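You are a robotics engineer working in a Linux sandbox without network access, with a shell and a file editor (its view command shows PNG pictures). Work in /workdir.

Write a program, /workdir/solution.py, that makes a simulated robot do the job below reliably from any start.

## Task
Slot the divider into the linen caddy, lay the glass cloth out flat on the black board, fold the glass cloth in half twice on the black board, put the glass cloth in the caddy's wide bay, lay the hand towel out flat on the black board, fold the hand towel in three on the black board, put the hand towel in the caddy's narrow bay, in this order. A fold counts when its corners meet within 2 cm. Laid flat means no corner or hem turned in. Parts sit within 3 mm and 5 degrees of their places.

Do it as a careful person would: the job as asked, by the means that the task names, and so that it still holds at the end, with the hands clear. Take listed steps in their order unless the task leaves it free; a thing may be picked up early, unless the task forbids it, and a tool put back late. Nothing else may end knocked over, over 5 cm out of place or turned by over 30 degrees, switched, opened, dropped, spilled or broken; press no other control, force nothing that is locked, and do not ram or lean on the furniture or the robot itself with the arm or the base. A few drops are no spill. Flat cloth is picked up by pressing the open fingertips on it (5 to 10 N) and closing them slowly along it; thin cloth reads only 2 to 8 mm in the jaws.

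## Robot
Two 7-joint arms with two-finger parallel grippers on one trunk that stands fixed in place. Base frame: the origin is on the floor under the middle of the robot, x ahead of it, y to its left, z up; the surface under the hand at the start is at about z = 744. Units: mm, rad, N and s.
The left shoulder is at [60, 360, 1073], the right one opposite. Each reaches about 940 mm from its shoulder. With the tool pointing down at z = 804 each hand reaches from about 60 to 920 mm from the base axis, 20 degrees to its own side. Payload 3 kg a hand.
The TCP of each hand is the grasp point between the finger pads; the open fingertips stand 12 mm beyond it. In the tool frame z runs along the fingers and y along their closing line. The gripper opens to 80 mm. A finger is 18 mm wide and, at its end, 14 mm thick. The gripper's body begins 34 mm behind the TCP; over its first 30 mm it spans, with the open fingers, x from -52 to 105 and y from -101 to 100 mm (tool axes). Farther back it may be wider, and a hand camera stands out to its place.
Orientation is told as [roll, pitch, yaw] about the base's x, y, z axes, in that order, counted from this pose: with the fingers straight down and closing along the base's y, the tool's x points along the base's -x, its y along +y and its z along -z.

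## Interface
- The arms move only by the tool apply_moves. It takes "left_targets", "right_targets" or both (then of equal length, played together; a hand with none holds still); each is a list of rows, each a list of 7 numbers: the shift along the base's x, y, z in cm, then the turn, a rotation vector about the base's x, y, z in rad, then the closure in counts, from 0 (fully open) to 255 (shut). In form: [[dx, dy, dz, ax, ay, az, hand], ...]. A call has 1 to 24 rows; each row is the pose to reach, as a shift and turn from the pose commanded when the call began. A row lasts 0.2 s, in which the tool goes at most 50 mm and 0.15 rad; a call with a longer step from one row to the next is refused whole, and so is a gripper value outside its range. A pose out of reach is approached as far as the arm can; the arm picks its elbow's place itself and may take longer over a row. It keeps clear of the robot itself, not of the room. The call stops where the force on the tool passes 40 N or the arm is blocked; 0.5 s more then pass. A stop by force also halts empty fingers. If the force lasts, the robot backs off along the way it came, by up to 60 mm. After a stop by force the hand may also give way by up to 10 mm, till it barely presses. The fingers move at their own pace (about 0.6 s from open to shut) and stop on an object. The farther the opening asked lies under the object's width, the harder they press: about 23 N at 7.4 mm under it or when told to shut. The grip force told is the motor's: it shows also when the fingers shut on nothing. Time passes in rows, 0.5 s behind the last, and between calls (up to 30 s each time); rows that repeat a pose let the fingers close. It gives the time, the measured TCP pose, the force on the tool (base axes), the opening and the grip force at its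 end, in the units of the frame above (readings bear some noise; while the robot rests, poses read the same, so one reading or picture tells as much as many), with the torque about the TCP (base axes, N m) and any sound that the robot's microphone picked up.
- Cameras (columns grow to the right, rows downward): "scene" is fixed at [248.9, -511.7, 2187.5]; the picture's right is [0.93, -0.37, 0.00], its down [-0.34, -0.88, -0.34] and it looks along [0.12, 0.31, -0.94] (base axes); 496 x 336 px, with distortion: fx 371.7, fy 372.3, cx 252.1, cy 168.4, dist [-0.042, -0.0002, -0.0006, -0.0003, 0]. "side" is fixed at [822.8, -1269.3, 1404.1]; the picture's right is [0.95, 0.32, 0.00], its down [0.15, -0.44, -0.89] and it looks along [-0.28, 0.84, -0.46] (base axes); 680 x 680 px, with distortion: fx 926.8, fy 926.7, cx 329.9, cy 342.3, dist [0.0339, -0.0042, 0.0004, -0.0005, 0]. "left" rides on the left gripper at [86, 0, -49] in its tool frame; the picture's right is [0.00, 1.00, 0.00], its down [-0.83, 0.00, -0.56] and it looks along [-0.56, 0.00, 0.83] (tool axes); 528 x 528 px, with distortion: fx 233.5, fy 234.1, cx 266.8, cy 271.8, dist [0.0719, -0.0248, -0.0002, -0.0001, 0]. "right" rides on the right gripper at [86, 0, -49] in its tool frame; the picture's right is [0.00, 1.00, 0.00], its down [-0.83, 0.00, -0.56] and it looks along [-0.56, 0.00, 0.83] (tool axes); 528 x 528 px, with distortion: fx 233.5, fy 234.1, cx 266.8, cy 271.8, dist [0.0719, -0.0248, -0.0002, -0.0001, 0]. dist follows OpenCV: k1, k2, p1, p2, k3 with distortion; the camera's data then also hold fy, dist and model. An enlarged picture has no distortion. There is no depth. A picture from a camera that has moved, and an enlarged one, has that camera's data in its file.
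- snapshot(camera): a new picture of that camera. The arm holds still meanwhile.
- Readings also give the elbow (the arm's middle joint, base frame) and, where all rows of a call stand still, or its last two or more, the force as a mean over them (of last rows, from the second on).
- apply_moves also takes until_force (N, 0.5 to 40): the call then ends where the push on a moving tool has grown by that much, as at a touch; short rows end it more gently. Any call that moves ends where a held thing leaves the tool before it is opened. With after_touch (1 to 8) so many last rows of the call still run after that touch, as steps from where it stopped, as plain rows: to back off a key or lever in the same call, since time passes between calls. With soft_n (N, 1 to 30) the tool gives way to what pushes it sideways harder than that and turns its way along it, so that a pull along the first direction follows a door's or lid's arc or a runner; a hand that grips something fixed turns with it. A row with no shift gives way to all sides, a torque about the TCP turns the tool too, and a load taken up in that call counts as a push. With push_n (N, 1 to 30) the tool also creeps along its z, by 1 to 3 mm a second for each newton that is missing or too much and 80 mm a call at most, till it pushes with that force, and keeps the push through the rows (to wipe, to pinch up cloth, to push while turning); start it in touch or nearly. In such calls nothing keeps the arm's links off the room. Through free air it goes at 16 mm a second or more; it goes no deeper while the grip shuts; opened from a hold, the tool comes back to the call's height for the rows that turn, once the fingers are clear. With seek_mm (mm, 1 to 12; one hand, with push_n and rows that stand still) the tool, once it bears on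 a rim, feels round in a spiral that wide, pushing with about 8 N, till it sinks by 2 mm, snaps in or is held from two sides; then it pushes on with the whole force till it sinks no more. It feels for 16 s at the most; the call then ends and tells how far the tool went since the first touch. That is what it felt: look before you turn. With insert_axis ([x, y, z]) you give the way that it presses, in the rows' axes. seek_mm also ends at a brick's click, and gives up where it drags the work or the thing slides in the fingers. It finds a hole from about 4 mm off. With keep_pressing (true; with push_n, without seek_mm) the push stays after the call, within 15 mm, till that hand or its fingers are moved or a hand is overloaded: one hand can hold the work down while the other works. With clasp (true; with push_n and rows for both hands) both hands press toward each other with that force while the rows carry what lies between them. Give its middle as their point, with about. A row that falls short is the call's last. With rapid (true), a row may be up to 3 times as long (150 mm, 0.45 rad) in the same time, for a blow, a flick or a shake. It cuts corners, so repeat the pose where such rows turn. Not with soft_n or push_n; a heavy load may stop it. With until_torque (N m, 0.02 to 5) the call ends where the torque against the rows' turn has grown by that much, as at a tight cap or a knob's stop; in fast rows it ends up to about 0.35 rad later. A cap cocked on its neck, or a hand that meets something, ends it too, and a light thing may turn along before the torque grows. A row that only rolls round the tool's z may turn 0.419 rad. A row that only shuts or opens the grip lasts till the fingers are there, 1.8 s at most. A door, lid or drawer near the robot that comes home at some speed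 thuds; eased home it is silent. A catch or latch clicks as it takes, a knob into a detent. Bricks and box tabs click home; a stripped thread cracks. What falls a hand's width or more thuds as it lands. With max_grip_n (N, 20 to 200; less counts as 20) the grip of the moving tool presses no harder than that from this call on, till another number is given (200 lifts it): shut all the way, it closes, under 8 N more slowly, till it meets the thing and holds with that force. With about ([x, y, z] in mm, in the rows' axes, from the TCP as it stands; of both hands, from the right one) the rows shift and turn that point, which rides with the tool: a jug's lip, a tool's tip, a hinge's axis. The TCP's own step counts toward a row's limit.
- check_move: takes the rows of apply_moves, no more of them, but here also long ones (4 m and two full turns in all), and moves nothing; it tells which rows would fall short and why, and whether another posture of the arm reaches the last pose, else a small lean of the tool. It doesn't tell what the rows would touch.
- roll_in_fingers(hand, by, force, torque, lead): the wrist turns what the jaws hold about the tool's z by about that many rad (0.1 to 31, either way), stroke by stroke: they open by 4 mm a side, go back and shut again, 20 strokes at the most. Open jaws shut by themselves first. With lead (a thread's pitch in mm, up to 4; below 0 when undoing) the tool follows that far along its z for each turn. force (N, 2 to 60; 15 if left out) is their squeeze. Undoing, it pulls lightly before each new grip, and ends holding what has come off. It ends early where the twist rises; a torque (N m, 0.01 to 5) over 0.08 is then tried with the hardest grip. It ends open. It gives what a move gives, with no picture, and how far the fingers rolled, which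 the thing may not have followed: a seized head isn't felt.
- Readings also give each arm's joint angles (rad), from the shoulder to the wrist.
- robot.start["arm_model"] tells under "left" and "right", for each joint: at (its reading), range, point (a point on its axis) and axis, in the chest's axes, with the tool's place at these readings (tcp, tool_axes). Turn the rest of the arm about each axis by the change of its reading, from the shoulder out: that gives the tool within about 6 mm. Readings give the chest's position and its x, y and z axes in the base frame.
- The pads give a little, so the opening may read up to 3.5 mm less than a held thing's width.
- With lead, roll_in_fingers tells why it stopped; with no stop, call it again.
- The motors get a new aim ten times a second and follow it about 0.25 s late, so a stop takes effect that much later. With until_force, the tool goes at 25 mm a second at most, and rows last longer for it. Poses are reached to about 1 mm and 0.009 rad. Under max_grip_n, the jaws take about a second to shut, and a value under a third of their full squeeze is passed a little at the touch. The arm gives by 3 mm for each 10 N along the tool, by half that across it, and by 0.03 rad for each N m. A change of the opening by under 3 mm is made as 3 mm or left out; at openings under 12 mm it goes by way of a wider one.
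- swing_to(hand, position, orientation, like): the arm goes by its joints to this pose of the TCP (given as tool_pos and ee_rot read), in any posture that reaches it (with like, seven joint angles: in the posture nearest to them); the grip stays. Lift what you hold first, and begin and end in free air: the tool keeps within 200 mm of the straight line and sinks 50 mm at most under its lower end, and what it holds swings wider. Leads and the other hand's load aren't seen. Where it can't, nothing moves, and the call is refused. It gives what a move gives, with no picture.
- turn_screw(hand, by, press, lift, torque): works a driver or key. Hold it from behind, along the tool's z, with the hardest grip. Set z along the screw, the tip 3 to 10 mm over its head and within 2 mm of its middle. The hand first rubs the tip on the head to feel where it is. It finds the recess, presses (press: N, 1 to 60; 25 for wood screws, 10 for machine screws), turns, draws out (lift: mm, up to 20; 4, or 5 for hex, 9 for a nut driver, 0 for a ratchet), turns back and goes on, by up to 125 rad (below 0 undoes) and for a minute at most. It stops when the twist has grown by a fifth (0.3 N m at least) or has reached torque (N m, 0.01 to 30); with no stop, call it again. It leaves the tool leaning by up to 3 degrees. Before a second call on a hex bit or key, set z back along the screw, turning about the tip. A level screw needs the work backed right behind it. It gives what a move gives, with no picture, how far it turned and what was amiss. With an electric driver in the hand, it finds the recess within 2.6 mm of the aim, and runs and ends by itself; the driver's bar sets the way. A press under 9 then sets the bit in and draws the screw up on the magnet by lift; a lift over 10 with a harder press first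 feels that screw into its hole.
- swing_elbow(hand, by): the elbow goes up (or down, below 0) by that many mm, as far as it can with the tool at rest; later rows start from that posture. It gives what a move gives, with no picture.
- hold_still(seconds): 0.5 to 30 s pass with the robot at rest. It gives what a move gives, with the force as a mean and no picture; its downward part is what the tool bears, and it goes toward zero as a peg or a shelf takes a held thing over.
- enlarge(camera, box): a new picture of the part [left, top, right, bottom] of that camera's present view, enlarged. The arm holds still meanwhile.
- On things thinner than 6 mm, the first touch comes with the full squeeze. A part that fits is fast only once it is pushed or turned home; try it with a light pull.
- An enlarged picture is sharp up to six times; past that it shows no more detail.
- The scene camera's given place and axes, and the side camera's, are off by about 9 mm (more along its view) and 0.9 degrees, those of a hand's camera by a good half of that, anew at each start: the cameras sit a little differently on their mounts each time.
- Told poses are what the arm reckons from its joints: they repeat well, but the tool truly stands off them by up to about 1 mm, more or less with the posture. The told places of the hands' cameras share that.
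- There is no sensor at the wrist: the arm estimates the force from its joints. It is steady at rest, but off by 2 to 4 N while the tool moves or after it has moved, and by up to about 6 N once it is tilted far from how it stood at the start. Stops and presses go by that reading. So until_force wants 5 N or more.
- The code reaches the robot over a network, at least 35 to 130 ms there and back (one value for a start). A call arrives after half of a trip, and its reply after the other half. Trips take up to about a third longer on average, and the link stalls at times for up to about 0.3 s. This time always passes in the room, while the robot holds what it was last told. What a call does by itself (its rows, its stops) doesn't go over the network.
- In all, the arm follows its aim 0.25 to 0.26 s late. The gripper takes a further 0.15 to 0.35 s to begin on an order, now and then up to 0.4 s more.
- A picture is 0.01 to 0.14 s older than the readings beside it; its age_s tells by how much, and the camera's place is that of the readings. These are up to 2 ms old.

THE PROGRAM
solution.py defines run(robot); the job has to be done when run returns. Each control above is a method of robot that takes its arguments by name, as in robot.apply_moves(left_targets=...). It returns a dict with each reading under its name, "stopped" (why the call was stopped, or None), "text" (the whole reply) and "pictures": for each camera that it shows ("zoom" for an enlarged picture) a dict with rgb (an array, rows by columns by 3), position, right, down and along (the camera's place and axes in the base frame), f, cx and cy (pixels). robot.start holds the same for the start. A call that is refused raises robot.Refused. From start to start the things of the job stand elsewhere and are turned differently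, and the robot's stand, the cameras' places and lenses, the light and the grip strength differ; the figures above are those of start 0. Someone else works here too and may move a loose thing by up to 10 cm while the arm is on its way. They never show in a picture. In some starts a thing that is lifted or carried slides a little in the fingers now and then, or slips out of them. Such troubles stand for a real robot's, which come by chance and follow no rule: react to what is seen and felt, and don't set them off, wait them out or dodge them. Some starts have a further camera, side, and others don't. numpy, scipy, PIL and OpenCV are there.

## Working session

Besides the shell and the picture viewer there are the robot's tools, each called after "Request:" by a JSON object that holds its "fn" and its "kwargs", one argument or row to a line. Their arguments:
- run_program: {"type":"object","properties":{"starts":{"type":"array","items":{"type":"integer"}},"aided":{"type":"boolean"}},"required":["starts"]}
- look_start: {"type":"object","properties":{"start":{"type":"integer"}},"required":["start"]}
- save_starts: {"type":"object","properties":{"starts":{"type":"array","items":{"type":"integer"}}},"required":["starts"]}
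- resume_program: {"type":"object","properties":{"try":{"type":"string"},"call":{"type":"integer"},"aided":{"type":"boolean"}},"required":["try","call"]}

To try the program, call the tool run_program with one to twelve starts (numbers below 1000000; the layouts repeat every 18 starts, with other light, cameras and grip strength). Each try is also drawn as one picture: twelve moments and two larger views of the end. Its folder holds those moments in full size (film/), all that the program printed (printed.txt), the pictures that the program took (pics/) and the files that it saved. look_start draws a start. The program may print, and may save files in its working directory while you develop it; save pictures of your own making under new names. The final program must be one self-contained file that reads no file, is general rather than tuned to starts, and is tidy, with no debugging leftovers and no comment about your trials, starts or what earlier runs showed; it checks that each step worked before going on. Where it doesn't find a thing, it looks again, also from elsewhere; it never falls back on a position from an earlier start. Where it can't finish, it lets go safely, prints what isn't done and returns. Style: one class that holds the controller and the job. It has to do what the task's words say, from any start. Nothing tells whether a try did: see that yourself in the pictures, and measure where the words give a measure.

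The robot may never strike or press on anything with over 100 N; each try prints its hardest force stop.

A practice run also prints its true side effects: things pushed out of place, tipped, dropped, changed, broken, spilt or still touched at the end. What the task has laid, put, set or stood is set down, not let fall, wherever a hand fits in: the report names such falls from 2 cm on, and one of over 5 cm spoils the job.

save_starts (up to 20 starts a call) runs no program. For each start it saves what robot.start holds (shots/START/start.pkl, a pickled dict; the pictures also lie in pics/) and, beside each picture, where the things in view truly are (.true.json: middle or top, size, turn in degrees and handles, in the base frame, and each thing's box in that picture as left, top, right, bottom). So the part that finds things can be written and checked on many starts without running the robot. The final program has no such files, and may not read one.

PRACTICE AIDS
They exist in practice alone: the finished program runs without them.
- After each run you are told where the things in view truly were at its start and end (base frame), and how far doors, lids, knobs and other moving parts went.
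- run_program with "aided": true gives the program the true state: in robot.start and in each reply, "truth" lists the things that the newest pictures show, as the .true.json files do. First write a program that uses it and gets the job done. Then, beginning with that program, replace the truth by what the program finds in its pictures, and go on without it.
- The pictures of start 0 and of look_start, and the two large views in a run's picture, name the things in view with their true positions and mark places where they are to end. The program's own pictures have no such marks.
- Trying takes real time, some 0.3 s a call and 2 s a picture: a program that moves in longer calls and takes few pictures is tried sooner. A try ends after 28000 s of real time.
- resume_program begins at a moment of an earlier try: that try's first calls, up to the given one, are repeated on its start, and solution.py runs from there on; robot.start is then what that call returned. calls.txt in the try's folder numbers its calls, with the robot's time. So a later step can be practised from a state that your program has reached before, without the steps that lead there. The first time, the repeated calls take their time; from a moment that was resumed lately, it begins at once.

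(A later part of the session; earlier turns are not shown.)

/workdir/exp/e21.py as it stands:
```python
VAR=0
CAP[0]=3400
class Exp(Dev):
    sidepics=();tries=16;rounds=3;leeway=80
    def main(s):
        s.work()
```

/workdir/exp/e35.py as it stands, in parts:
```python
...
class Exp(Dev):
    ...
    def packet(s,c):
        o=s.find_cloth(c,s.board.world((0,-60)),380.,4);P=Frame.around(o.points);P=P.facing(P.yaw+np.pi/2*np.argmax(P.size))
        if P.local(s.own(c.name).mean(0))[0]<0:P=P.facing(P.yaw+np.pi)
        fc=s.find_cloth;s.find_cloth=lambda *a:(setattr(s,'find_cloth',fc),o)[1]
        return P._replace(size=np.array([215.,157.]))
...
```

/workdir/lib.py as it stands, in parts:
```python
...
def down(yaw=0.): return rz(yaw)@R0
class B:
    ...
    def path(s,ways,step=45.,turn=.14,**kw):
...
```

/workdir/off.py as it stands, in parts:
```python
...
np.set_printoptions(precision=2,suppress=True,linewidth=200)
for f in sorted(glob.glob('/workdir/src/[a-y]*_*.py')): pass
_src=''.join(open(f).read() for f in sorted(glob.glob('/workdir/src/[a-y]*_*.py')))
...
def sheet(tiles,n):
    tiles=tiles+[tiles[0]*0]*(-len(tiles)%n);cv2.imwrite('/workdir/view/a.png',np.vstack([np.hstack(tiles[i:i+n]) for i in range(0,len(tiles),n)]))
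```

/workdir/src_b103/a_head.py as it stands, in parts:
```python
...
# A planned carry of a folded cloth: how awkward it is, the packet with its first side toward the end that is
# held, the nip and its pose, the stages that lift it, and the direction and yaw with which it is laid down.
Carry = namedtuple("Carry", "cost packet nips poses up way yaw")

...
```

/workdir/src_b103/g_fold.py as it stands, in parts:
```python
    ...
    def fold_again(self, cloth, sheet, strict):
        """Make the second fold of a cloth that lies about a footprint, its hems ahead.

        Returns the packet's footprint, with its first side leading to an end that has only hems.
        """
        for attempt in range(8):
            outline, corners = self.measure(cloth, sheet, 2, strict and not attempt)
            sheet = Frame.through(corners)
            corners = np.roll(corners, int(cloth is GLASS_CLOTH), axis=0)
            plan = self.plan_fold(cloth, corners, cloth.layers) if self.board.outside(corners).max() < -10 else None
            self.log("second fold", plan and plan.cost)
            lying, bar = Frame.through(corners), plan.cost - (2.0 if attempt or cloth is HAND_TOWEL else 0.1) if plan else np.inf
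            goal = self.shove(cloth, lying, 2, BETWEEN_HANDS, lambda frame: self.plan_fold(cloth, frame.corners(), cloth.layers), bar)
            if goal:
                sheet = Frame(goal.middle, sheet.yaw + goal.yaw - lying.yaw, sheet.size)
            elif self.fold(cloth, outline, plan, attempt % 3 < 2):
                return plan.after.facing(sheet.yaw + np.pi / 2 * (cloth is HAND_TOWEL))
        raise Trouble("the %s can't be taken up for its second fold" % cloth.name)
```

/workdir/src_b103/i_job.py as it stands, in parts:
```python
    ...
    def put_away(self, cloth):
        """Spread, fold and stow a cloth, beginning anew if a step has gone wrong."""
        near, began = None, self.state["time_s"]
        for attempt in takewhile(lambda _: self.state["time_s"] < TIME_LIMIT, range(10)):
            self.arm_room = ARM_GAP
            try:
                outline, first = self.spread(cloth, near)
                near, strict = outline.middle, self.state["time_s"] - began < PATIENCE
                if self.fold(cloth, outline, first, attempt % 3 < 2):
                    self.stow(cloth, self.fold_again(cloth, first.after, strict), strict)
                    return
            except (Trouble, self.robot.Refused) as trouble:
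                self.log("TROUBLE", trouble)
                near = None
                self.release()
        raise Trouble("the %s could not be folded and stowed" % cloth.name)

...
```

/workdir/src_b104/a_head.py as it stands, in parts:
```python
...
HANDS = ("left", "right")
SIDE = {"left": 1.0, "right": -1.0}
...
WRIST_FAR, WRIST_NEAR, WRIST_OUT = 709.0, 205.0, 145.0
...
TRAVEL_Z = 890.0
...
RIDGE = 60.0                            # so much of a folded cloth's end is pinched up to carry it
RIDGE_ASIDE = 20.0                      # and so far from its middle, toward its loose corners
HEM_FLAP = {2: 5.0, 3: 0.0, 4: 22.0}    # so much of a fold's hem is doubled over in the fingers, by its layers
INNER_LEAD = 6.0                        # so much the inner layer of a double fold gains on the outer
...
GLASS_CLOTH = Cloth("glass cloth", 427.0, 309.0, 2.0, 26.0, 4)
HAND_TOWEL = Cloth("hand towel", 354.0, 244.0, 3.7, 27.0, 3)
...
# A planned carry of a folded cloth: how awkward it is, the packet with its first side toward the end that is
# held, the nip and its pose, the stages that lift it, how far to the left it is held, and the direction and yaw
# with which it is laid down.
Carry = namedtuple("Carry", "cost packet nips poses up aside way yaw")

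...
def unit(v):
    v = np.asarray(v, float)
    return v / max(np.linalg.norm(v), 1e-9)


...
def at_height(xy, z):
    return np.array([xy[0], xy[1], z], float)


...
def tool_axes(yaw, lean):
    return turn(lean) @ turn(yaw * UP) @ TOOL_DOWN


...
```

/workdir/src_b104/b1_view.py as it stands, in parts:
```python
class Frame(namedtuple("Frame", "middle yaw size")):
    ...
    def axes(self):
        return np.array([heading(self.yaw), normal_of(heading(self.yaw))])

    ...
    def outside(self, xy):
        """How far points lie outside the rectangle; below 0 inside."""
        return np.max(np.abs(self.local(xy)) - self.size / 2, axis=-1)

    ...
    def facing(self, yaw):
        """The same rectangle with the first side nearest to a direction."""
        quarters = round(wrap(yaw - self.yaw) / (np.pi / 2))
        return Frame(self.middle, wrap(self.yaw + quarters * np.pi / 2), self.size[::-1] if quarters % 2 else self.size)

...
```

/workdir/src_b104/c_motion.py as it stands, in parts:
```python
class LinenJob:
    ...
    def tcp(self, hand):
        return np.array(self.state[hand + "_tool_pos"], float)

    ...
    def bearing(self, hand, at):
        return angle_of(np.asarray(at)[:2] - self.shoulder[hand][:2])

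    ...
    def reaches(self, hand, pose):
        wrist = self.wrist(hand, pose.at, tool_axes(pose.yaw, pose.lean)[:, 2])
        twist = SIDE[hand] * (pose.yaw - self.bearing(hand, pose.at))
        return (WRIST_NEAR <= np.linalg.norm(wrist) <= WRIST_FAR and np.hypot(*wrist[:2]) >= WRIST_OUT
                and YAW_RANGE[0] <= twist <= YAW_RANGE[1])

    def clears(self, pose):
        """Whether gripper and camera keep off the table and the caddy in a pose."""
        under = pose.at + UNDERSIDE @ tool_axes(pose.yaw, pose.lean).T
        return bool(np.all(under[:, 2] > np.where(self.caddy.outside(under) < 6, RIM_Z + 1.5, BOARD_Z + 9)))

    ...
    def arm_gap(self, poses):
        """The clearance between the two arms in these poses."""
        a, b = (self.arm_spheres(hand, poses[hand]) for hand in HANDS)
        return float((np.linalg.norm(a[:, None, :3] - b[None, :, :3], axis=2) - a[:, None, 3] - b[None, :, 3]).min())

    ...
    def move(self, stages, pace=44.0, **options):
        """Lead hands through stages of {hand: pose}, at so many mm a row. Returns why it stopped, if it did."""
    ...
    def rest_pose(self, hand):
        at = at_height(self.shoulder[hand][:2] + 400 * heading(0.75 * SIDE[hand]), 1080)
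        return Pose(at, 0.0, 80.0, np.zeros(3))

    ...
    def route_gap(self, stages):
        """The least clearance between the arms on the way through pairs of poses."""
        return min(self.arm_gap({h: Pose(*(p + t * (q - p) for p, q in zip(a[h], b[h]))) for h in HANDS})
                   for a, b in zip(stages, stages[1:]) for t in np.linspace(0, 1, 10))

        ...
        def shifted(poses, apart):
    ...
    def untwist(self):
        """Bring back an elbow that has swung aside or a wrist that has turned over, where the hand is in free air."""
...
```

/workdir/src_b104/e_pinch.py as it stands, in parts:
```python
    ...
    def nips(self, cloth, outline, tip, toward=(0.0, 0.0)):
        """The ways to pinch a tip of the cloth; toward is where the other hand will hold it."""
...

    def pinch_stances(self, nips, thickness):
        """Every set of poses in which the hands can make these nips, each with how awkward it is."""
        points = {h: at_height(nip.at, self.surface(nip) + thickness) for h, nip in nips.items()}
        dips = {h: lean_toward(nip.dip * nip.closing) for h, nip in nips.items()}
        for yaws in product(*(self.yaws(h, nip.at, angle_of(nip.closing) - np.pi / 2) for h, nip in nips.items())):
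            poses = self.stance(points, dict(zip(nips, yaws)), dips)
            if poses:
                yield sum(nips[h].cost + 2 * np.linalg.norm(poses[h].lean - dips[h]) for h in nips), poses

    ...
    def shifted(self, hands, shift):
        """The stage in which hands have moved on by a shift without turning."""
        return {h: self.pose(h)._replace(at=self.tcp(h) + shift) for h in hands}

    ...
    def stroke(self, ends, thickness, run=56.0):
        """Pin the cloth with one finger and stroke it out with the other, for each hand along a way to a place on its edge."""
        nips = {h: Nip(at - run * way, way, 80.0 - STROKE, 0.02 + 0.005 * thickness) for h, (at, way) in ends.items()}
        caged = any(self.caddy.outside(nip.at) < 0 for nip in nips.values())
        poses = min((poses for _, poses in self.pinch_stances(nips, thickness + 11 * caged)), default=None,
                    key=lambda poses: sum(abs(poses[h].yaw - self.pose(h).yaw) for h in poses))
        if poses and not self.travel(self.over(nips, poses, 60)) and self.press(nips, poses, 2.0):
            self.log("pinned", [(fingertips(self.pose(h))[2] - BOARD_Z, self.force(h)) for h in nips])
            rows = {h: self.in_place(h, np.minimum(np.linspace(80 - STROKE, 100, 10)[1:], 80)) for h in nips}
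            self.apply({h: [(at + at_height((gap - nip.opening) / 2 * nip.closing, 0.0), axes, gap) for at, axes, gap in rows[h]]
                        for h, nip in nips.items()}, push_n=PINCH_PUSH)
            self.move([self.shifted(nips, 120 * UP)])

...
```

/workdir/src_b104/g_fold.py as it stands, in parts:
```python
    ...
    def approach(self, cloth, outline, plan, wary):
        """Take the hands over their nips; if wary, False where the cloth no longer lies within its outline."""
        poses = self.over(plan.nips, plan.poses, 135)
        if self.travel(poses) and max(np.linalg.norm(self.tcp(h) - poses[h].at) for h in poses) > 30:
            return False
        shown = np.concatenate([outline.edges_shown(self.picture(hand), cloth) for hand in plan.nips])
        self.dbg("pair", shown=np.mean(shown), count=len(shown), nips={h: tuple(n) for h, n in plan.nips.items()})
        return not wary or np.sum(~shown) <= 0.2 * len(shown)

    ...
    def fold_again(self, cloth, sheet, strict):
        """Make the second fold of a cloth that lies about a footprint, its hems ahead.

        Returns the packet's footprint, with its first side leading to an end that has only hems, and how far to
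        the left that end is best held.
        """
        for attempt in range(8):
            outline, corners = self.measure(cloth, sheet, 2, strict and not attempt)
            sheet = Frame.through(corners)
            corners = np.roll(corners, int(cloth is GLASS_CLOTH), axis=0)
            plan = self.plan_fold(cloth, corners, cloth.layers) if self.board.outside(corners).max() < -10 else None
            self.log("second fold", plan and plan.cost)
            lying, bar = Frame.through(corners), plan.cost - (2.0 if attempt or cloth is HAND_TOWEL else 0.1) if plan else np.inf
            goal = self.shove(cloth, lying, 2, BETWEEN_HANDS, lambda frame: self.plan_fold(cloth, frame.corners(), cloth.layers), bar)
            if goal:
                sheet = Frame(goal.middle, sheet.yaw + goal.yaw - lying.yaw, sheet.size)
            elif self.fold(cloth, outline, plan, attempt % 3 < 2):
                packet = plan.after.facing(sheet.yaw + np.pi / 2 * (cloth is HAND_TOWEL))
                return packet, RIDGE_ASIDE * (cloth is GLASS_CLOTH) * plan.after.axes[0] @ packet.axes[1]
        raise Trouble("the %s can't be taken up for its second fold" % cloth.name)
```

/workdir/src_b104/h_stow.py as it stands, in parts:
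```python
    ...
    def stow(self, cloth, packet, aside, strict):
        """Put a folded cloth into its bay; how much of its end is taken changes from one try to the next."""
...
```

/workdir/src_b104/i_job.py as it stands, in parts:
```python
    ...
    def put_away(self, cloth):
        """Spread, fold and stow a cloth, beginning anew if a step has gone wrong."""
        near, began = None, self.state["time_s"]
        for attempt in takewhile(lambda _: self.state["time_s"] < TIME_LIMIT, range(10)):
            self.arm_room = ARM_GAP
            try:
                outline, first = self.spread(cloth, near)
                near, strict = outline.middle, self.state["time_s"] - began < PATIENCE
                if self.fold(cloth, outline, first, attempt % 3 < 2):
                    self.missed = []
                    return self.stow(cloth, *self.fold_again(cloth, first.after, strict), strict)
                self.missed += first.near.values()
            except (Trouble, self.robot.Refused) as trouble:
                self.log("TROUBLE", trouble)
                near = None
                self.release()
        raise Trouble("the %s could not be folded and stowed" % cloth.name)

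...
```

```bash
cd /workdir && cp src_b103/h_stow.py src/h_stow.py && cat > /tmp/p.py <<'EOF'
import sys
sys.path.insert(0,'/workdir'); from sub import *
f='src/g_fold.py'
sub(f,'''leading to an end that has only hems, and how far to
        the left that end is best held.
''','''leading to an end that has only hems.
''')
sub(f,'''                packet = plan.after.facing(sheet.yaw + np.pi / 2 * (cloth is HAND_TOWEL))
                return packet, RIDGE_ASIDE * (cloth is GLASS_CLOTH) * plan.after.axes[0] @ packet.axes[1]
''','''                return plan.after.facing(sheet.yaw + np.pi / 2 * (cloth is HAND_TOWEL))
''')
sub('src/i_job.py','self.stow(cloth, *self.fold_again(','self.stow(cloth, self.fold_again(')
f='src/a_head.py'
sub(f,'RIDGE_ASIDE = 20.0                      # and so far from its middle, toward its loose corners\n','')
sub(f,'''# held, the nip and its pose, the stages that lift it, how far to the left it is held, and the direction and yaw
# with which it is laid down.
Carry = namedtuple("Carry", "cost packet nips poses up aside way yaw")''','''# held, the nip and its pose, the stages that lift it, and the direction and yaw with which it is laid down.
Carry = namedtuple("Carry", "cost packet nips poses up way yaw")''')
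sub(f,'4: 22.0}','4: 26.0}')
f='src/e_pinch.py'
sub(f,'''        caged = any(self.caddy.outside(nip.at) < 0 for nip in nips.values())
''','')
sub(f,'thickness + 11 * caged','thickness')
sub(f,'''        return {h: self.pose(h)._replace(at=self.tcp(h) + shift) for h in hands}''',
'''        return {h: self.uncramped(h, self.pose(h)._replace(at=self.tcp(h) + shift)) for h in hands}''')
f='src/c_motion.py'
sub(f,'''    def clears(self, pose):''','''    def uncramped(self, hand, pose):
        """The pose, moved away from the shoulder if the elbow can't fold that far."""
        wrist = self.wrist(hand, pose.at, tool_axes(pose.yaw, pose.lean)[:, 2])
        if np.linalg.norm(wrist) >= WRIST_NEAR:
            return pose
        lacking = np.sqrt((WRIST_NEAR + 12) ** 2 - wrist[2] ** 2) - np.hypot(*wrist[:2])
        return pose._replace(at=pose.at + at_height(lacking * unit(wrist[:2]), 0.0))

    def clears(self, pose):''')
rep(f,'travel','''
    def route(self, goals):
        """The stages that lead both hands to their poses by way of free air and clear of each other."""
        def lifted(poses, apart):
            across = at_height(unit((poses["left"].at - poses["right"].at)[:2]), 0.0)
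            moved = {}
            for hand, pose in poses.items():
                pose = self.uncramped(hand, pose._replace(at=at_height(pose.at, max(pose.at[2], TRAVEL_Z))))
                aside = pose._replace(at=pose.at + SIDE[hand] * apart * across)
                moved[hand] = aside if self.reaches(hand, aside) else pose
            return moved

        def parked(hand, pose):
            rest = self.rest_pose(hand)
            return rest._replace(yaw=self.bearing(hand, rest.at) + pose.yaw - self.bearing(hand, pose.at))

        now = {hand: self.pose(hand) for hand in HANDS}
        first, last, out, back = lifted(now, 0), lifted(goals, 0), lifted(now, 90), lifted(goals, 90)
        detours = [[], [back], [out], [out, back]] + [[{**first, h: back[h]}, back] for h in HANDS]
        detours.append([out] + [{h: parked(h, poses[h]) for h in HANDS} for poses in (now, goals)] + [back])
        wanted = min(50, self.arm_gap(first) - 3, self.arm_gap(last) - 3)
        detour = next((d for d in detours if self.route_gap([first, *d, last]) > wanted), detours[-1])
        stages = [first] * int(min(p.at[2] for p in now.values()) < TRAVEL_Z - 30) + detour + [last]
        return stages + [goals] * int(min(p.at[2] for p in goals.values()) < TRAVEL_Z)

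    def travel(self, goals):
        """Take empty hands to poses; a hand without one is parked. Returns why it stopped, if it did.

        Arms that get stuck at the edge of their reach are eased toward its middle, one by one, and try again.
        """
        self.untwist()
        goals = {hand: goals.get(hand) or self.rest_pose(hand) for hand in HANDS}
        stopped = self.move(self.route(goals), 100.0)
        if stopped != "fell short" or self.distance_from(goals) < 40:
            return stopped
        for hand in HANDS:
            out = (self.tcp(hand) - self.shoulder[hand])[:2]
            self.move([self.shifted([hand], at_height(45 * np.sign(480 - np.linalg.norm(out)) * unit(out), 20.0))])
        return self.move(self.route(goals), 100.0)

    def distance_from(self, poses):
        return max(np.linalg.norm(self.tcp(hand) - pose.at) for hand, pose in poses.items())
''')
sub('src/g_fold.py','max(np.linalg.norm(self.tcp(h) - poses[h].at) for h in poses) > 30','self.distance_from(poses) > 30')
EOF
python3 /tmp/p.py && cat > final.py <<'EOF'
import glob,re
s=''.join(open(f).read() for f in sorted(glob.glob('/workdir/src/[a-z]*_*.py')))
s=re.sub(r'^ *self\.(log|dbg)\(.*\n','',s,flags=re.M)
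open('/workdir/solution.py','w').write(s)
EOF
cat > mk.sh <<'EOF'
#!/bin/bash
# mk.sh exp  -> dev build ; mk.sh -> final
cd /workdir
if [ -n "$1" ]; then cat src/[a-y]*_*.py src/dev.py exp/ctx.py exp/$1.py > solution.py; else python3 final.py; fi
python3 -m py_compile solution.py; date
EOF
ls src/[a-z]*_*.py; ./mk.sh && python3 /tmp/undef.py solution.py; wc solution.py; grep -n "self.log\|self.dbg\|print(" solution.py; awk 'length>135{print FILENAME": "FNR": "length}' solution.py; cat src/b1_view.py src/b2_cloth.py
```

```text
src/a_head.py
src/b1_view.py
src/b2_cloth.py
src/c_motion.py
src/d_look.py
src/d_z_divider.py
src/e_pinch.py
src/f_spread.py
src/g_fold.py
src/h_stow.py
src/i_job.py
src/z_run.py
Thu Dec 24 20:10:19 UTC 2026
self.?  {'at', '_replace', 'goals', 'yaw', 'closing'}
unused set()
  2116  14792 120862 solution.py
2109:            print("Stopped because %s. Not done: %s." % (trouble, "; ".join(left)))
solution.py: 1404: 138
solution.py: 1519: 136
solution.py: 1726: 136
solution.py: 1763: 139
solution.py: 1766: 137
solution.py: 1852: 147
solution.py: 1855: 136
solution.py: 1858: 141
solution.py: 1862: 139
solution.py: 1888: 150
solution.py: 1896: 144
solution.py: 2002: 136

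class Frame(namedtuple("Frame", "middle yaw size")):
    """A level rectangle: its middle, the direction of its first side, and its two side lengths."""

    @property
    def axes(self):
        return np.array([heading(self.yaw), normal_of(heading(self.yaw))])

    def world(self, local):
        return self.middle + np.asarray(local, float) @ self.axes

    def local(self, xy):
        return (np.asarray(xy, float)[..., :2] - self.middle) @ self.axes.T

    def corners(self):
        return self.world(np.array([[-1, -1], [1, -1], [1, 1], [-1, 1]]) * self.size / 2)

    def outside(self, xy):
        """How far points lie outside the rectangle; below 0 inside."""
        return np.max(np.abs(self.local(xy)) - self.size / 2, axis=-1)

    def grown(self, by):
        return self._replace(size=self.size + by)

    def facing(self, yaw):
        """The same rectangle with the first side nearest to a direction."""
        quarters = round(wrap(yaw - self.yaw) / (np.pi / 2))
        return Frame(self.middle, wrap(self.yaw + quarters * np.pi / 2), self.size[::-1] if quarters % 2 else self.size)

    @staticmethod
    def through(corners):
        """The rectangle that comes nearest to four corners, given in the order of its own."""
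        first, second = np.array([[-1, 1, 1, -1], [-1, -1, 1, 1]]) @ corners / 2
        return Frame(corners.mean(axis=0), angle_of(first - normal_of(second)), np.linalg.norm([first, second], axis=1))

    @staticmethod
    def around(points, yaw=0.0):
        middle, size, degrees = cv2.minAreaRect(np.asarray(points, np.float32))
        return Frame(np.array(middle), np.radians(degrees), np.array(size)).facing(yaw)


class View:
    """A picture with its camera.

    mount corrects a hand camera's told place (shift and turn, in its own axes); gain scales the colours.
    """

    def __init__(self, picture, mount=None, gain=1.0):
        self.picture, self.gain = picture, gain
        self.last_row = np.inf if mount is None else FINGER_ROW
        self.eye = np.array(picture["position"], float)
        self.axes = np.array([picture["right"], picture["down"], picture["along"]], float).T
        if mount is not None:
            self.eye = self.eye + self.axes @ mount[:3]
            self.axes = self.axes @ turn(mount[3:])
        self.focal = np.array([picture["f"], picture.get("fy") or picture["f"]], float)
        self.centre = np.array([picture["cx"], picture["cy"]], float)
        self.lens = np.zeros(5) if picture.get("dist") is None else np.array(picture["dist"], float)

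    @property
    def rgb(self):
        return (self.picture["rgb"] * self.gain).astype(np.float32)

    @property
    def size(self):
        return np.array(self.picture["rgb"].shape[1::-1])

    def distort(self, ideal):
        k1, k2, p1, p2, k3 = self.lens
        x, y = ideal[..., 0], ideal[..., 1]
        r2 = np.minimum(x * x + y * y, 3.0)
        gain = 1 + r2 * (k1 + r2 * (k2 + r2 * k3))
        return np.stack([x * gain + 2 * p1 * x * y + p2 * (r2 + 2 * x * x),
                         y * gain + p1 * (r2 + 2 * y * y) + 2 * p2 * x * y], -1)

    def ideal(self, xy, z):
        xy = np.asarray(xy, float)
        seen = (xy - self.eye[:2]) @ self.axes[:2] + (np.asarray(z, float) - self.eye[2])[..., None] * self.axes[2]
        return seen[..., :2] / np.maximum(seen[..., 2:], 1.0)

    def pixels(self, xy, z):
        return self.distort(self.ideal(xy, z)) * self.focal + self.centre

    def shows(self, xy, z):
        """Whether points are in the picture, clear of the hand's own fingers."""
        ideal = self.ideal(xy, z)
        pixels = self.distort(ideal) * self.focal + self.centre
        inside = np.all((pixels >= 1) & (pixels <= self.size - 2), axis=-1)
        return inside & (ideal[..., 1] < self.last_row)

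    def on_level(self, pixels, z):
        """Where the rays of pixels meet a height."""
        bent = (np.asarray(pixels, float) - self.centre) / self.focal
        ideal = bent
        for _ in range(6):
            ideal = ideal + bent - self.distort(ideal)
        rays = ideal @ self.axes[:, :2].T + self.axes[:, 2]
        return self.eye[:2] + rays[..., :2] * ((z - self.eye[2]) / rays[..., 2])[..., None]

    def colours(self, xy, z):
        """The colours at a grid of points."""
        pixels = self.pixels(xy, z).astype(np.float32)
        return cv2.remap(self.rgb, pixels, None, cv2.INTER_LINEAR, borderMode=cv2.BORDER_REPLICATE)


class Plan:
    """A picture redrawn to scale as it falls on a level plane; rows run along x, columns along y."""

    def __init__(self, view, middle, reach, z, step):
        self.step, self.origin = step, np.asarray(middle[:2], float) - reach
        ticks = np.arange(0, 2 * reach, step)
        self.xy = self.origin + np.stack(np.meshgrid(ticks, ticks, indexing="ij"), -1)
        self.seen = view.shows(self.xy, z)
        self.rgb = view.colours(self.xy, z)


def greenness(rgb):
    return (rgb[..., 1] - np.maximum(rgb[..., 0], 0.5 * (rgb[..., 0] + rgb[..., 2]))) / (rgb[..., 1] + 8)


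def is_green(rgb):
    return (greenness(rgb) > 0.1) & (rgb[..., 2] < 1.2 * rgb[..., 1])


def is_grey(rgb):
    return (np.ptp(rgb, axis=-1) < 0.3 * rgb.max(axis=-1) + 2) & (greenness(rgb) < 0.06)


def is_wood(rgb):
    red, green, blue = np.moveaxis(rgb, -1, 0)
    return (red > 1.08 * green) & (green > 1.04 * blue) & (red > 1.25 * blue + 4)


def redness(rgb):
    return (rgb[..., 0] - rgb[..., 1]) / (rgb[..., 0] + 8)


def disc(radius):
    return cv2.getStructuringElement(cv2.MORPH_ELLIPSE, (2 * radius + 1, 2 * radius + 1))


def opened(mask, radius):
    return cv2.morphologyEx(mask.astype(np.uint8), cv2.MORPH_OPEN, disc(radius)) > 0


def closed(mask, radius):
    return cv2.morphologyEx(mask.astype(np.uint8), cv2.MORPH_CLOSE, disc(radius)) > 0


def largest(mask):
    labels, count = ndimage.label(mask)
    return labels == 1 + np.argmax(np.bincount(labels.ravel())[1:]) if count else mask


# How a box-shaped thing stands out: the height of its top, the shade that changes at its edge, and a test
# of the colours just inside and just outside that edge.
Looks = namedtuple("Looks", "top shade parts")
BOARD_LOOKS = Looks(BOARD_Z, lambda c: c[..., 1], lambda inner, outer: is_grey(inner) & is_green(outer))
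CADDY_LOOKS = Looks(RIM_Z, lambda c: c[..., 0] - 0.5 * c[..., 2],
                    lambda inner, outer: is_wood(inner) & (inner[..., 0] > 85)
                    & (~is_wood(outer) | (outer[..., 0] < 0.6 * inner[..., 0])))
DIVIDER_LOOKS = Looks(TABLE_Z + DIVIDER_HEIGHT, lambda c: c[..., 1] - 0.8 * c[..., 0],
                      lambda inner, outer: (redness(inner) > 0.1) & (redness(outer) < 0.05))


def edge_pixels(view, points, outward, z, reach, looks):
    """Look across a straight edge at points along it; returns the pixels at which the shade changes."""
    spans = np.linalg.norm(view.pixels(points + outward, z) - view.pixels(points, z), axis=-1)
    steps = 0.25 / np.maximum(spans, 0.05)
    half = int(np.ceil(reach / steps.min())) + 14
    offsets = steps[:, None] * np.arange(-half, half + 1)
    lines = points[:, None] + offsets[..., None] * outward
    colours, seen = view.colours(lines, z), view.shows(lines, z)
    smooth = ndimage.uniform_filter1d(colours, 5, axis=1)
    fits = looks.parts(smooth[:, :-24], smooth[:, 24:]) & seen[:, :-24] & seen[:, 24:]
    fits &= np.abs(offsets[:, 12:-12]) <= reach
    slope = np.abs(ndimage.gaussian_filter1d(looks.shade(colours), 3.0, axis=1, order=1))
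    found = []
    for row in np.flatnonzero(fits.any(axis=1)):
        i = 12 + int(np.argmax(slope[row, 12:-12] * fits[row]))
        before, peak, after = slope[row, i - 1:i + 2]
        if peak > max(before, after):
            shift = 0.5 * (before - after) / (before - 2 * peak + after)
            found.append(lines[row, i] + shift * steps[row] * outward)
    return view.pixels(np.reshape(found, (-1, 2)), z)


def frame_sides(frame, spacing, inset=6.0):
    """For each side of a rectangle: its axis, its sign, points along it and the way outward."""
    for axis in (0, 1):
        span = max(frame.size[1 - axis] / 2 - inset, 2.0)
        along = np.linspace(-span, span, max(int(2 * span / spacing), 3))
        for sign in (-1, 1):
            outward = sign * frame.axes[axis]
            yield axis, sign, frame.middle + outward * frame.size[axis] / 2 + along[:, None] * frame.axes[1 - axis], outward


def box_edges(view, frame, reach, looks):
    """What a view shows of a box's outline, near a footprint: for each side its pixels, height, axis and sign."""
    for axis, sign, points, outward in frame_sides(frame, 14.0, reach / 2 + 6):
        z = TABLE_Z if (view.eye[:2] - points[0]) @ outward > 0 else looks.top
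        points = points[view.shows(points, z)]
        pixels = edge_pixels(view, points, outward, z, reach, looks) if len(points) > 2 else []
        if len(pixels):
            yield pixels, z, axis, sign


def side_misfit(view, pixels, z, frame, axis, sign):
    """By how many pixels edge points miss a side of a rectangle."""
    points = view.on_level(pixels, z)
    spans = np.linalg.norm(view.pixels(points + frame.axes[axis], z) - view.pixels(points, z), axis=-1)
    return (sign * frame.local(points)[:, axis] - frame.size[axis] / 2) * spans


def fit_box(view, frame, reaches, looks):
    """Shift and turn a box's footprint until it fits a view, seeking its edges within ever smaller reaches.

    Returns the footprint and, for each axis and sign, how many edge points bear that side out.
    """
    def misfits(x):
        return [side_misfit(view, pixels, z, Frame(x[:2], x[2], frame.size), axis, sign) for pixels, z, axis, sign in edges]

    for reach in reaches:
        edges = list(box_edges(view, frame, reach, looks))
        first = np.array([*frame.middle, frame.yaw])
        x = least_squares(lambda x: np.concatenate(misfits(x) + [(x - first) * (0.01, 0.01, 1.0)]), first,
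                          loss="soft_l1", f_scale=1.5, x_scale=(1, 1, 0.01)).x
        frame = Frame(x[:2], x[2], frame.size)
    support = np.zeros((2, 2), int)
    for (_, _, axis, sign), misfit in zip(edges, misfits(x)):
        support[axis, int(sign > 0)] = np.sum(np.abs(misfit) < 3)
    return frame, support


def divider_seen(view, table, caddy, z):
    """The outline of the long, dark brown thing as it falls on a height; None if the view doesn't show it."""
    plan = Plan(view, view.eye, 2.2 * (view.eye[2] - z), z, (view.eye[2] - z) / 200)
    rgb = cv2.GaussianBlur(plan.rgb, (0, 0), 1.0)
    rosy = (rgb[..., 0] + 3) * (rgb[..., 2] + 3) > 0.985 * (rgb[..., 1] + 3) ** 2
    clear = np.min([caddy.outside(view.eye[:2] + (plan.xy - view.eye[:2]) * (view.eye[2] - level) / (view.eye[2] - z))
                    for level in (TABLE_Z, RIM_Z)], axis=0) > 6
    brown = (rosy | clear) & (redness(rgb) > 0.065) & (redness(rgb) < 0.42) & plan.seen & (table.outside(plan.xy) < 0)
    labels, _ = ndimage.label(closed(opened(closed(brown, 1), 2), 3))
    for label in np.argsort(-np.bincount(labels.ravel())[1:])[:4]:
        points = plan.xy[labels == label + 1]
        frame = Frame(points.mean(axis=0), angle_of(np.linalg.eigh(np.cov(points.T))[1][:, 1]), None)
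        along, across = frame.local(points).T
        size = np.array([np.ptp(along), len(points) * plan.step ** 2 / np.ptp(along)])
        if size[0] > 100 and across.std() < 35:
            return Frame(frame.world(((along.min() + along.max()) / 2, 0)), frame.yaw, size)
    return None


def slot_side(view, caddy):
    """On which side of the caddy's middle its end walls bear the ribs of the slot."""
    def contrast(side):
        local = np.stack(np.meshgrid((caddy.size[0] / 2 - CADDY_WALL - np.array([3, 5, 7])) * [[1], [-1]],
                                     side * SLOT_OFFSET + np.arange(-17, 18), indexing="ij"), -1)
        return view.colours(caddy.world(local), RIM_Z - 4)[..., 0].std(axis=1).sum()

    return max((1, -1), key=contrast)


def survey(view):
    """Rough places of the table, the board and the caddy in a wide view; None for what isn't seen."""
    plan = Plan(view, (600, -200), 1100, BOARD_Z, 5.0)
    rgb = cv2.GaussianBlur(plan.rgb, (0, 0), 1.0)
    labels, _ = ndimage.label(opened(is_green(rgb) & plan.seen, 2))
    areas = np.bincount(labels.ravel())
    green = (labels > 0) & (areas[labels] > max(800, 0.15 * areas[1:].max(initial=0)))
    if not green.any():
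        return None, None, None
    table = Frame.around(plan.xy[green])
    on_table = plan.seen & (table.outside(plan.xy) < -10)
    dark = rgb.mean(axis=-1) < 1.15 * np.median(rgb[green][:, 1])
    found = []
    for mask in (is_grey(rgb) & dark, is_wood(rgb)):
        mask = largest(opened(closed(mask & on_table, 1), 12))
        found.append(Frame.around(plan.xy[mask], table.yaw) if mask.sum() > 1200 else None)
    return table, *found


def tint_of(views, board):
    """The gains that make the black board neutral in one camera's views."""
    grid = board.world(np.stack(np.meshgrid(*np.outer(board.size, np.linspace(-0.35, 0.35, 30))), -1))
    colour = np.median(np.vstack([view.colours(grid, BOARD_Z)[view.shows(grid, BOARD_Z)] for view in views]), axis=0)
    return colour.mean() / colour


def calibrate(shots, board, mounts, tints):
    """Fit the board and the hand cameras' mounts to the board's edges in shots of (hand, picture).

    Returns the board, the mounts and the typical misfit in pixels.
    """
    scale = np.array([5.0, 5.0, 5.0, 0.01, 0.01, 0.01])

    def unpack(x):
        return Frame(x[:2], x[2], x[3:5]), {"left": x[5:11] * scale, "right": x[11:17] * scale}

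    def misfit(x):
        frame, mount = unpack(x)
        parts = [side_misfit(View(picture, mount[hand]), pixels, z, frame, axis, sign) / 0.4
                 for hand, picture, pixels, z, axis, sign in edges]
        return np.concatenate(parts + [x[5:], (x[:5] - first[:5]) / 100])

    x = first = np.concatenate([board.middle, [board.yaw], board.size, mounts["left"] / scale, mounts["right"] / scale])
    for reach in (70.0, 12.0, 4.0):
        edges = [(hand, picture, *edge) for hand, picture in shots
                 for edge in box_edges(View(picture, mounts[hand], tints[hand]), board, reach, BOARD_LOOKS)]
        x = least_squares(misfit, x, loss="soft_l1" if reach > 20 else "cauchy", f_scale=2.0, x_scale="jac", max_nfev=25).x
        board, mounts = unpack(x)
    return board, mounts, 0.4 * float(np.median(np.abs(misfit(x))))


def prism_mask(view, frame, low, high):
    """The pixels that a box with this footprint covers."""
    rim = np.vstack([points for _, _, points, _ in frame_sides(frame, 15.0, 0.0)])
    pixels = np.vstack([view.pixels(rim, z) for z in (low, high)])
    hull = cv2.convexHull(np.clip(pixels, -20000, 20000).round().astype(np.int32))
    return cv2.fillConvexPoly(np.zeros(view.size[::-1], np.uint8), hull, 1) > 0


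def cloth_likeness(rgb, cloth):
    """For each pixel, above 0 where it has the cloth's colours; the table's green is taken to read 100."""
    red, green, blue = np.moveaxis(rgb, -1, 0)
    if cloth is HAND_TOWEL:
        return (blue - np.maximum(red, green)) / (blue + 12) - 0.2
    scarlet = (red - green - 2 * np.abs(green - blue)) / (red + 12)
    pale = np.minimum((red + green) / 200 - 0.92, 3 * (0.24 - np.ptp(rgb, axis=-1) / (rgb.max(axis=-1) + 1)))
    pale = np.minimum(pale, 3 * (0.12 - greenness(rgb)))
    return np.maximum(np.maximum(scarlet - 0.25, pale), np.minimum(red / 100 - 0.9, scarlet))


def cloth_shade(rgb, cloth):
    """A shade that drops sharply from the cloth to the board, in light and in shadow."""
    if cloth is HAND_TOWEL:
        return 2 * cloth_likeness(rgb, cloth) + 0.2
    return np.log(rgb[..., 0] + 8) + 0.6 * np.maximum(redness(rgb) - 0.1, 0)


def hem_seen(view, cloth, board, expected, outward, lines, reach=90.0):
    """How far beyond a point the cloth's outermost edge lies, on those of some lines beside it that show one."""
    ticks = np.arange(-reach, reach + 1)
    grid = expected[:2] + ticks[:, None, None] * outward + lines
    colours = cv2.blur(view.colours(grid, expected[2]), (3, 2))
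    seen = view.shows(grid, expected[2]) & (board.outside(grid) < 18)
    shade = cloth_shade(colours, cloth)
    inner, outer = np.minimum(shade[2:-6], shade[:-8]), np.maximum(shade[6:-2], shade[8:])
    edges = (inner > np.maximum(outer + 0.17, 0)) & seen[:-8] & seen[8:] & seen[len(seen) // 2] & ~is_green(colours[:-8])
    return [ticks[np.flatnonzero(line)[-1] + 2] for line in edges.T if line.any()]


def corner_seen(view, cloth, board, expected, ways):
    """How far a corner of the cloth lies from a point, in the two directions that lead out of the cloth; nan if unseen."""
    def edge(outward, along, lines):
        found = hem_seen(view, cloth, board, expected, outward, np.outer(lines, along))
        return np.median(found) if len(found) > 5 else np.nan

    ahead = edge(*ways, np.arange(-50.0, 0.0))
    return np.array([ahead, np.nan if np.isnan(ahead) else edge(*ways[::-1], ahead + np.arange(-20.0, -4.0))])


def trace_edge(view, start, end, z, slack):
    """Follow the plainest edge that leads from within slack of one place to within slack of another.

    Returns its points, 3 mm apart, and for each whether an edge shows there.
    """
    along = unit(end - start)
    runs, offsets = np.arange(0, np.linalg.norm(end - start)), np.arange(-45.0, 46.0)
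    grid = start + runs[:, None, None] * along + offsets[:, None] * normal_of(along)
    slope = np.abs(ndimage.gaussian_filter(np.log(view.colours(grid, z)[..., 2] + 8), (2.0, 1.0), order=(0, 1)))[::3]
    cost = -np.minimum(slope / 0.03, 1) - 0.3 * np.minimum(slope / 0.2, 1)
    cost[[0, -1]] += 1000 * (np.abs(offsets) > slack)
    total, steps = cost[0], []
    for row in cost[1:]:
        options = np.stack([np.r_[np.inf, total[:-1]] + 0.12, total, np.r_[total[1:], np.inf] + 0.12])
        steps.append(options.argmin(axis=0) - 1)
        total = options.min(axis=0) + row
    path = [int(np.argmin(total))]
    for step in steps[::-1]:
        path.append(path[-1] + step[path[-1]])
    cells = np.arange(len(path)), path[::-1]
    return grid[::3][cells], slope[cells] > 0.018


class Outline:
    """The outline of a lying cloth, anticlockwise in steps of 1 mm."""

    def __init__(self, view, pixels, z, whole):
        points = view.on_level(pixels, z)
        area = cv2.contourArea(points.astype(np.float32), oriented=True)
        loop = np.vstack([points, points[:1]])[::1 if area > 0 else -1]
        run = np.concatenate([[0], np.cumsum(np.linalg.norm(np.diff(loop, axis=0), axis=1))])
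        self.points = np.stack([np.interp(np.arange(0, run[-1]), run, loop[:, k]) for k in (0, 1)], -1)
        self.view, self.z, self.area, self.whole = view, z, abs(area), whole
        moments = cv2.moments(self.points.astype(np.float32))
        self.middle = np.array([moments["m10"], moments["m01"]]) / moments["m00"]

    @staticmethod
    def find(view, cloth, table, caddy, layers=1):
        """The cloth's outline on the table or in the caddy; None if the view doesn't show it."""
        rgb = cv2.GaussianBlur(view.rgb, (0, 0), 0.7)
        likeness = cloth_likeness(rgb, cloth)
        if cloth is GLASS_CLOTH:
            shaded = np.minimum(rgb[..., 1] / 100 - 0.5, 3 * (0.18 - np.ptp(rgb, axis=-1) / (rgb.max(axis=-1) + 1)))
            likeness = np.where(prism_mask(view, caddy.grown(-24), RIM_Z, RIM_Z), np.maximum(likeness, shaded),
                                likeness - 0.18 * prism_mask(view, caddy.grown(10), TABLE_Z, RIM_Z))
        allowed = prism_mask(view, table.grown(-10), TABLE_Z, TABLE_Z)
        height, width = allowed.shape
        last_row = min(view.centre[1] + view.last_row * view.focal[1], height)
        allowed[int(last_row):] = False
        likeness = cv2.resize(np.where(allowed, likeness, -0.3).astype(np.float32), None, fx=2, fy=2)
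        mask = largest(opened(ndimage.binary_fill_holes(closed(opened(likeness > 0, 1), 3)), 2))
        if mask.sum() < 300:
            return None
        contour = max(cv2.findContours(mask.astype(np.uint8), cv2.RETR_EXTERNAL, cv2.CHAIN_APPROX_NONE)[0], key=len)
        pixels = ndimage.gaussian_filter1d(contour[:, 0] / 2 - 0.25, 1.5, axis=0, mode="wrap")
        whole = bool(np.all((pixels > 2) & (pixels < (width - 3, last_row - 3))))
        outline = Outline(view, pixels, BOARD_Z + 0.85 * loft(cloth, layers), whole)
        return outline if outline.area > 5000 else None

    def is_oblong(self, cloth):
        return self.area > 0.74 * cloth.long * cloth.short

    def is_doubled(self, cloth):
        return 0.87 * Frame.around(self.points).size.prod() < self.area < 0.58 * cloth.long * cloth.short

    def wrinkled(self):
        """How much of the cloth's area, away from its edges and stripes, is shaded by wrinkles."""
        plan = Plan(self.view, self.middle, 170, self.z, 1.0)
        inside = cv2.fillPoly(np.zeros(plan.seen.shape, np.uint8), [(self.points - plan.origin)[:, ::-1].astype(np.int32)], 1)
        plain = (redness(cv2.GaussianBlur(plan.rgb, (0, 0), 1.0)) < 0.1).astype(np.uint8)
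        slope = ndimage.gaussian_gradient_magnitude(np.log(plan.rgb[..., 2] + 8), 1.5)
        return int(np.sum(cv2.erode(inside, disc(20)) & cv2.erode(plain, disc(5)) & (slope > 0.012)))

    def edges_shown(self, view, cloth):
        """For each point of the outline that is in another view, whether the cloth ends near it there too."""
        along = np.roll(self.points, -8, axis=0) - np.roll(self.points, 8, axis=0)
        grid = self.points[:, None] + np.array([[0.7], [-0.7]]) * normal_of(along.T).T[:, None]
        colours = cv2.blur(view.colours(grid, self.z), (1, 9))
        inner, outer = cloth_shade(colours, cloth).T
        return ((inner > outer + 0.17) & ~is_green(colours[:, 0]))[view.shows(grid, self.z).all(axis=1)]

    def edge(self, index, way, length):
        """The line that fits the outline on one side of a point: a point, its direction, the worst misfit."""
        part = self.points[(index + way * np.arange(length // 5, length)) % len(self.points)]
        middle = part.mean(axis=0)
        along = np.linalg.svd(part - middle, full_matrices=False)[2][0]
        along = along * np.sign(along @ (part[-1] - part[0]))
        return middle, along, float(np.abs((part - middle) @ normal_of(along)).max())

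    def wedge(self, index, length):
        """The wedge of two lines at a point: its apex, directions, angle and how far the outline falls short of it."""
        (first, one, rough_one), (second, two, rough_two) = self.edge(index, -1, length), self.edge(index, 1, length)
        angle = float(np.arccos(np.clip(one @ two, -1, 1)))
        if not 0.7 < angle < 2.3:
            return self.points[index], (one, two), angle, np.inf
        apex = first + one * np.linalg.solve(np.array([one, -two]).T, second - first)[0]
        return apex, (one, two), angle, max(np.linalg.norm(self.points - apex, axis=1).min(), 1.5 * rough_one, 1.5 * rough_two)

    def tips(self, oblong):
        """The outline's points; an open corner is square, between straight hems, and but in an oblong outline sharp."""
        def bend(span):
            back, ahead = self.points - np.roll(self.points, span, 0), np.roll(self.points, -span, 0) - self.points
            return wrap(np.arctan2(*ahead.T[::-1]) - np.arctan2(*back.T[::-1]))

        sharp = bend(6) + bend(14) + bend(30)
        tips = []
        for index in np.flatnonzero((sharp == ndimage.maximum_filter1d(sharp, 51, mode="wrap")) & (sharp > 1.8)):
            apex, edges, angle, blunt = self.wedge(index, 28)
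            wide = [unit(self.points[(index + way * 50) % len(self.points)] - self.points[index]) for way in (-1, 1)]
            spread = float(np.arccos(np.clip(wide[0] @ wide[1], -1, 1)))
            square = float(np.exp(-((angle - np.pi / 2) / 0.3) ** 2 - ((spread - np.pi / 2) / 0.3) ** 2
                                  - (max(blunt - 1.8, 0) / 1.5) ** 2))
            tips.append(Tip(apex, edges, spread, square) if square > 0.4 else Tip(self.points[index], wide, spread, square))
            apex, edges, angle, blunt = self.wedge(index, 90)
            if oblong and square <= 0.4 and blunt < 18 and abs(angle - np.pi / 2) < 0.4:
                tips[-1] = Tip(apex, edges, angle, 0.8 - blunt / 50, max(np.linalg.norm(self.points - apex, axis=1).min() - 3, 0))
        return tips

    def span(self, xy, way, reach=60):
        """From where to where the cloth extends along a line through a point in it, over a finger's width."""
        offsets = self.points - xy
        along = (offsets @ way)[(np.abs(offsets @ normal_of(way)) < 10) & (np.abs(offsets @ way) < reach)]
        if (along < 0).sum() < 16 or (along > 0).sum() < 16:
            return -reach, reach
        return along.min(), along.max()

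    def corners(self, yaw, reach=55):
        """The four corners of a roughly oblong cloth, in the order of a Frame's, and how much is missing of each."""
        frame = Frame.around(self.points, yaw)
        corners, blunt = [], []
        for way in Frame(np.zeros(2), frame.yaw, np.ones(2)).corners():
            index = int(np.argmax(self.points @ way))
            apex = self.wedge(index, reach)[0]
            blunt.append(np.linalg.norm(self.points - apex, axis=1).min())
            corners.append(apex if blunt[-1] < 25 else self.points[index])
        return np.array(corners), np.array(blunt)

    def strays(self, corners):
        """How far the outline strays from the straight lines between corners."""
        ring = corners.astype(np.float32)
        return max(abs(cv2.pointPolygonTest(ring, (float(x), float(y)), True)) for x, y in self.points[::4])


def side_lengths(corners):
    return np.linalg.norm(np.roll(corners, -1, axis=0) - corners, axis=1)


def skew_of(corners):
    """By how much the two diagonals differ."""
    return float(np.ptp(np.linalg.norm(corners[:2] - corners[2:], axis=1)))
```

```bash
cd /workdir && cat t21.py; cat /tmp/undef.py; cat exp/e21.py; python3 -m pyflakes --version
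```

```text
from off import *
import copy
class Mock:
    class Refused(Exception):pass
    def __init__(s):
        s.start=pickle.load(open(sorted(glob.glob('shots/0/start.pkl'))[0],'rb'));s.st={k:v for k,v in s.start.items()};s.st['stopped']=None;s.st['text']='';s.n=0
    def apply_moves(s,**k):
        st=dict(s.st);s.n+=1
        for h in HANDS:
            r=k.get(h+'_targets')
            if r:
                assert len(r)<=24
                a=np.array([[0]*7]+r);lim=3 if k.get('rapid') else 1
                assert np.linalg.norm(np.diff(a[:,:3],axis=0),axis=1).max()<=5*lim,a
                st[h+'_tool_pos']=np.array(st[h+'_tool_pos'])+10*a[-1,:3]
                st[h+'_ee_rot']=(Rotation.from_rotvec(a[-1,3:6])*Rotation.from_euler('xyz',st[h+'_ee_rot'])).as_euler('xyz')
                st[h+'_width']=max(80*(1-a[-1,6]/255),4);st[h+'_force']=[0,0,7.5*('push_n' in k)]
                st['time_s']+=.2*len(r)/len([x for x in k if 'targets' in x])
        s.st=st;return st
    def swing_to(s,**k): return s.st
class J(LinenJob):
    def log(s,*a): pass
    def dbg(s,t,**k): print('dbg',t,{a:b for a,b in k.items() if a not in('outline','corners')})
    def untwist(s):pass
    def picture(s,c): return s.v
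def job(run,n):
    v,d=vw(run,n);j=J(Mock());e=d['extra']
    for k in('board','caddy','table'): setattr(j,k,Frame(*e[k]))
    j.slot=e['slot'];j.v=v;return j,v
for run in sorted(glob.glob('runs/101_*'))[:7]:
    D=dbgs(run)
    for d in [x for x in D if x['tag']=='measured'][:4:3]+[x for x in D if x['tag']=='stowed'][:1]:
        j,v=job(run,d['n']);cl=GLASS_CLOTH if 'glass' in d['truth']['name'] else HAND_TOWEL;L=d.get('layers',cl.layers)
        o=Outline.find(v,cl,j.table,j.caddy,L);print(run,d['tag'],L,o.is_doubled(cl),o.wrinkled())
        j.find_cloth=lambda *a:o
        if d['tag']=='measured':
            try: j.measure(cl,Frame.through(np.array(d['corners'])),L,True)
            except Trouble as t: print(t)
        else:
            j.find_caddy=lambda:0;j.look_along=lambda *a:v
            try: j.check_stowed(cl,True)
            except Trouble as t: print(t)
        t=time.time();print('shake',j.shake_out(cl,o),j.robot.n,'%.1fs'%(time.time()-t))
    pl=j.plan_place(427,309,True);j.travel({});n=j.robot.n;j.smooth(pl,2.);print('smooth',j.robot.n-n,j.tcp('left'),j.tcp('right'),pl)
import ast,builtins,sys,re
src=open(sys.argv[1]).read();t=ast.parse(src)
defs={n.name for n in ast.walk(t) if isinstance(n,(ast.FunctionDef,ast.ClassDef))}
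attrs={n.attr for n in ast.walk(t) if isinstance(n,ast.Attribute) and isinstance(n.ctx,ast.Store)}
used={n.attr for n in ast.walk(t) if isinstance(n,ast.Attribute) and isinstance(n.value,ast.Name) and n.value.id=='self'}
print('self.? ',used-defs-attrs)
import symtable
top=symtable.symtable(src,'x','exec');G={s.get_name() for s in top.get_symbols() if s.is_assigned() or s.is_imported() or s.is_namespace()}
ref=set()
def walk(s):
    for y in s.get_symbols():
        if y.is_global() and y.is_referenced():
            ref.add(y.get_name())
            if y.get_name() not in G and not hasattr(builtins,y.get_name()): print('undefined',s.get_name(),y.get_name())
    for c in s.get_children(): walk(c)
walk(top)
allat={n.attr for n in ast.walk(t) if isinstance(n,ast.Attribute)}|{n.id for n in ast.walk(t) if isinstance(n,ast.Name) and isinstance(n.ctx,ast.Load)}
print('unused',(G|defs)-allat-{'__init__','run'})
VAR=0
CAP[0]=3400
class Exp(Dev):
    sidepics=();tries=16;rounds=3;leeway=80
    def main(s):
        s.work()
python3.13: No module named pyflakes
```

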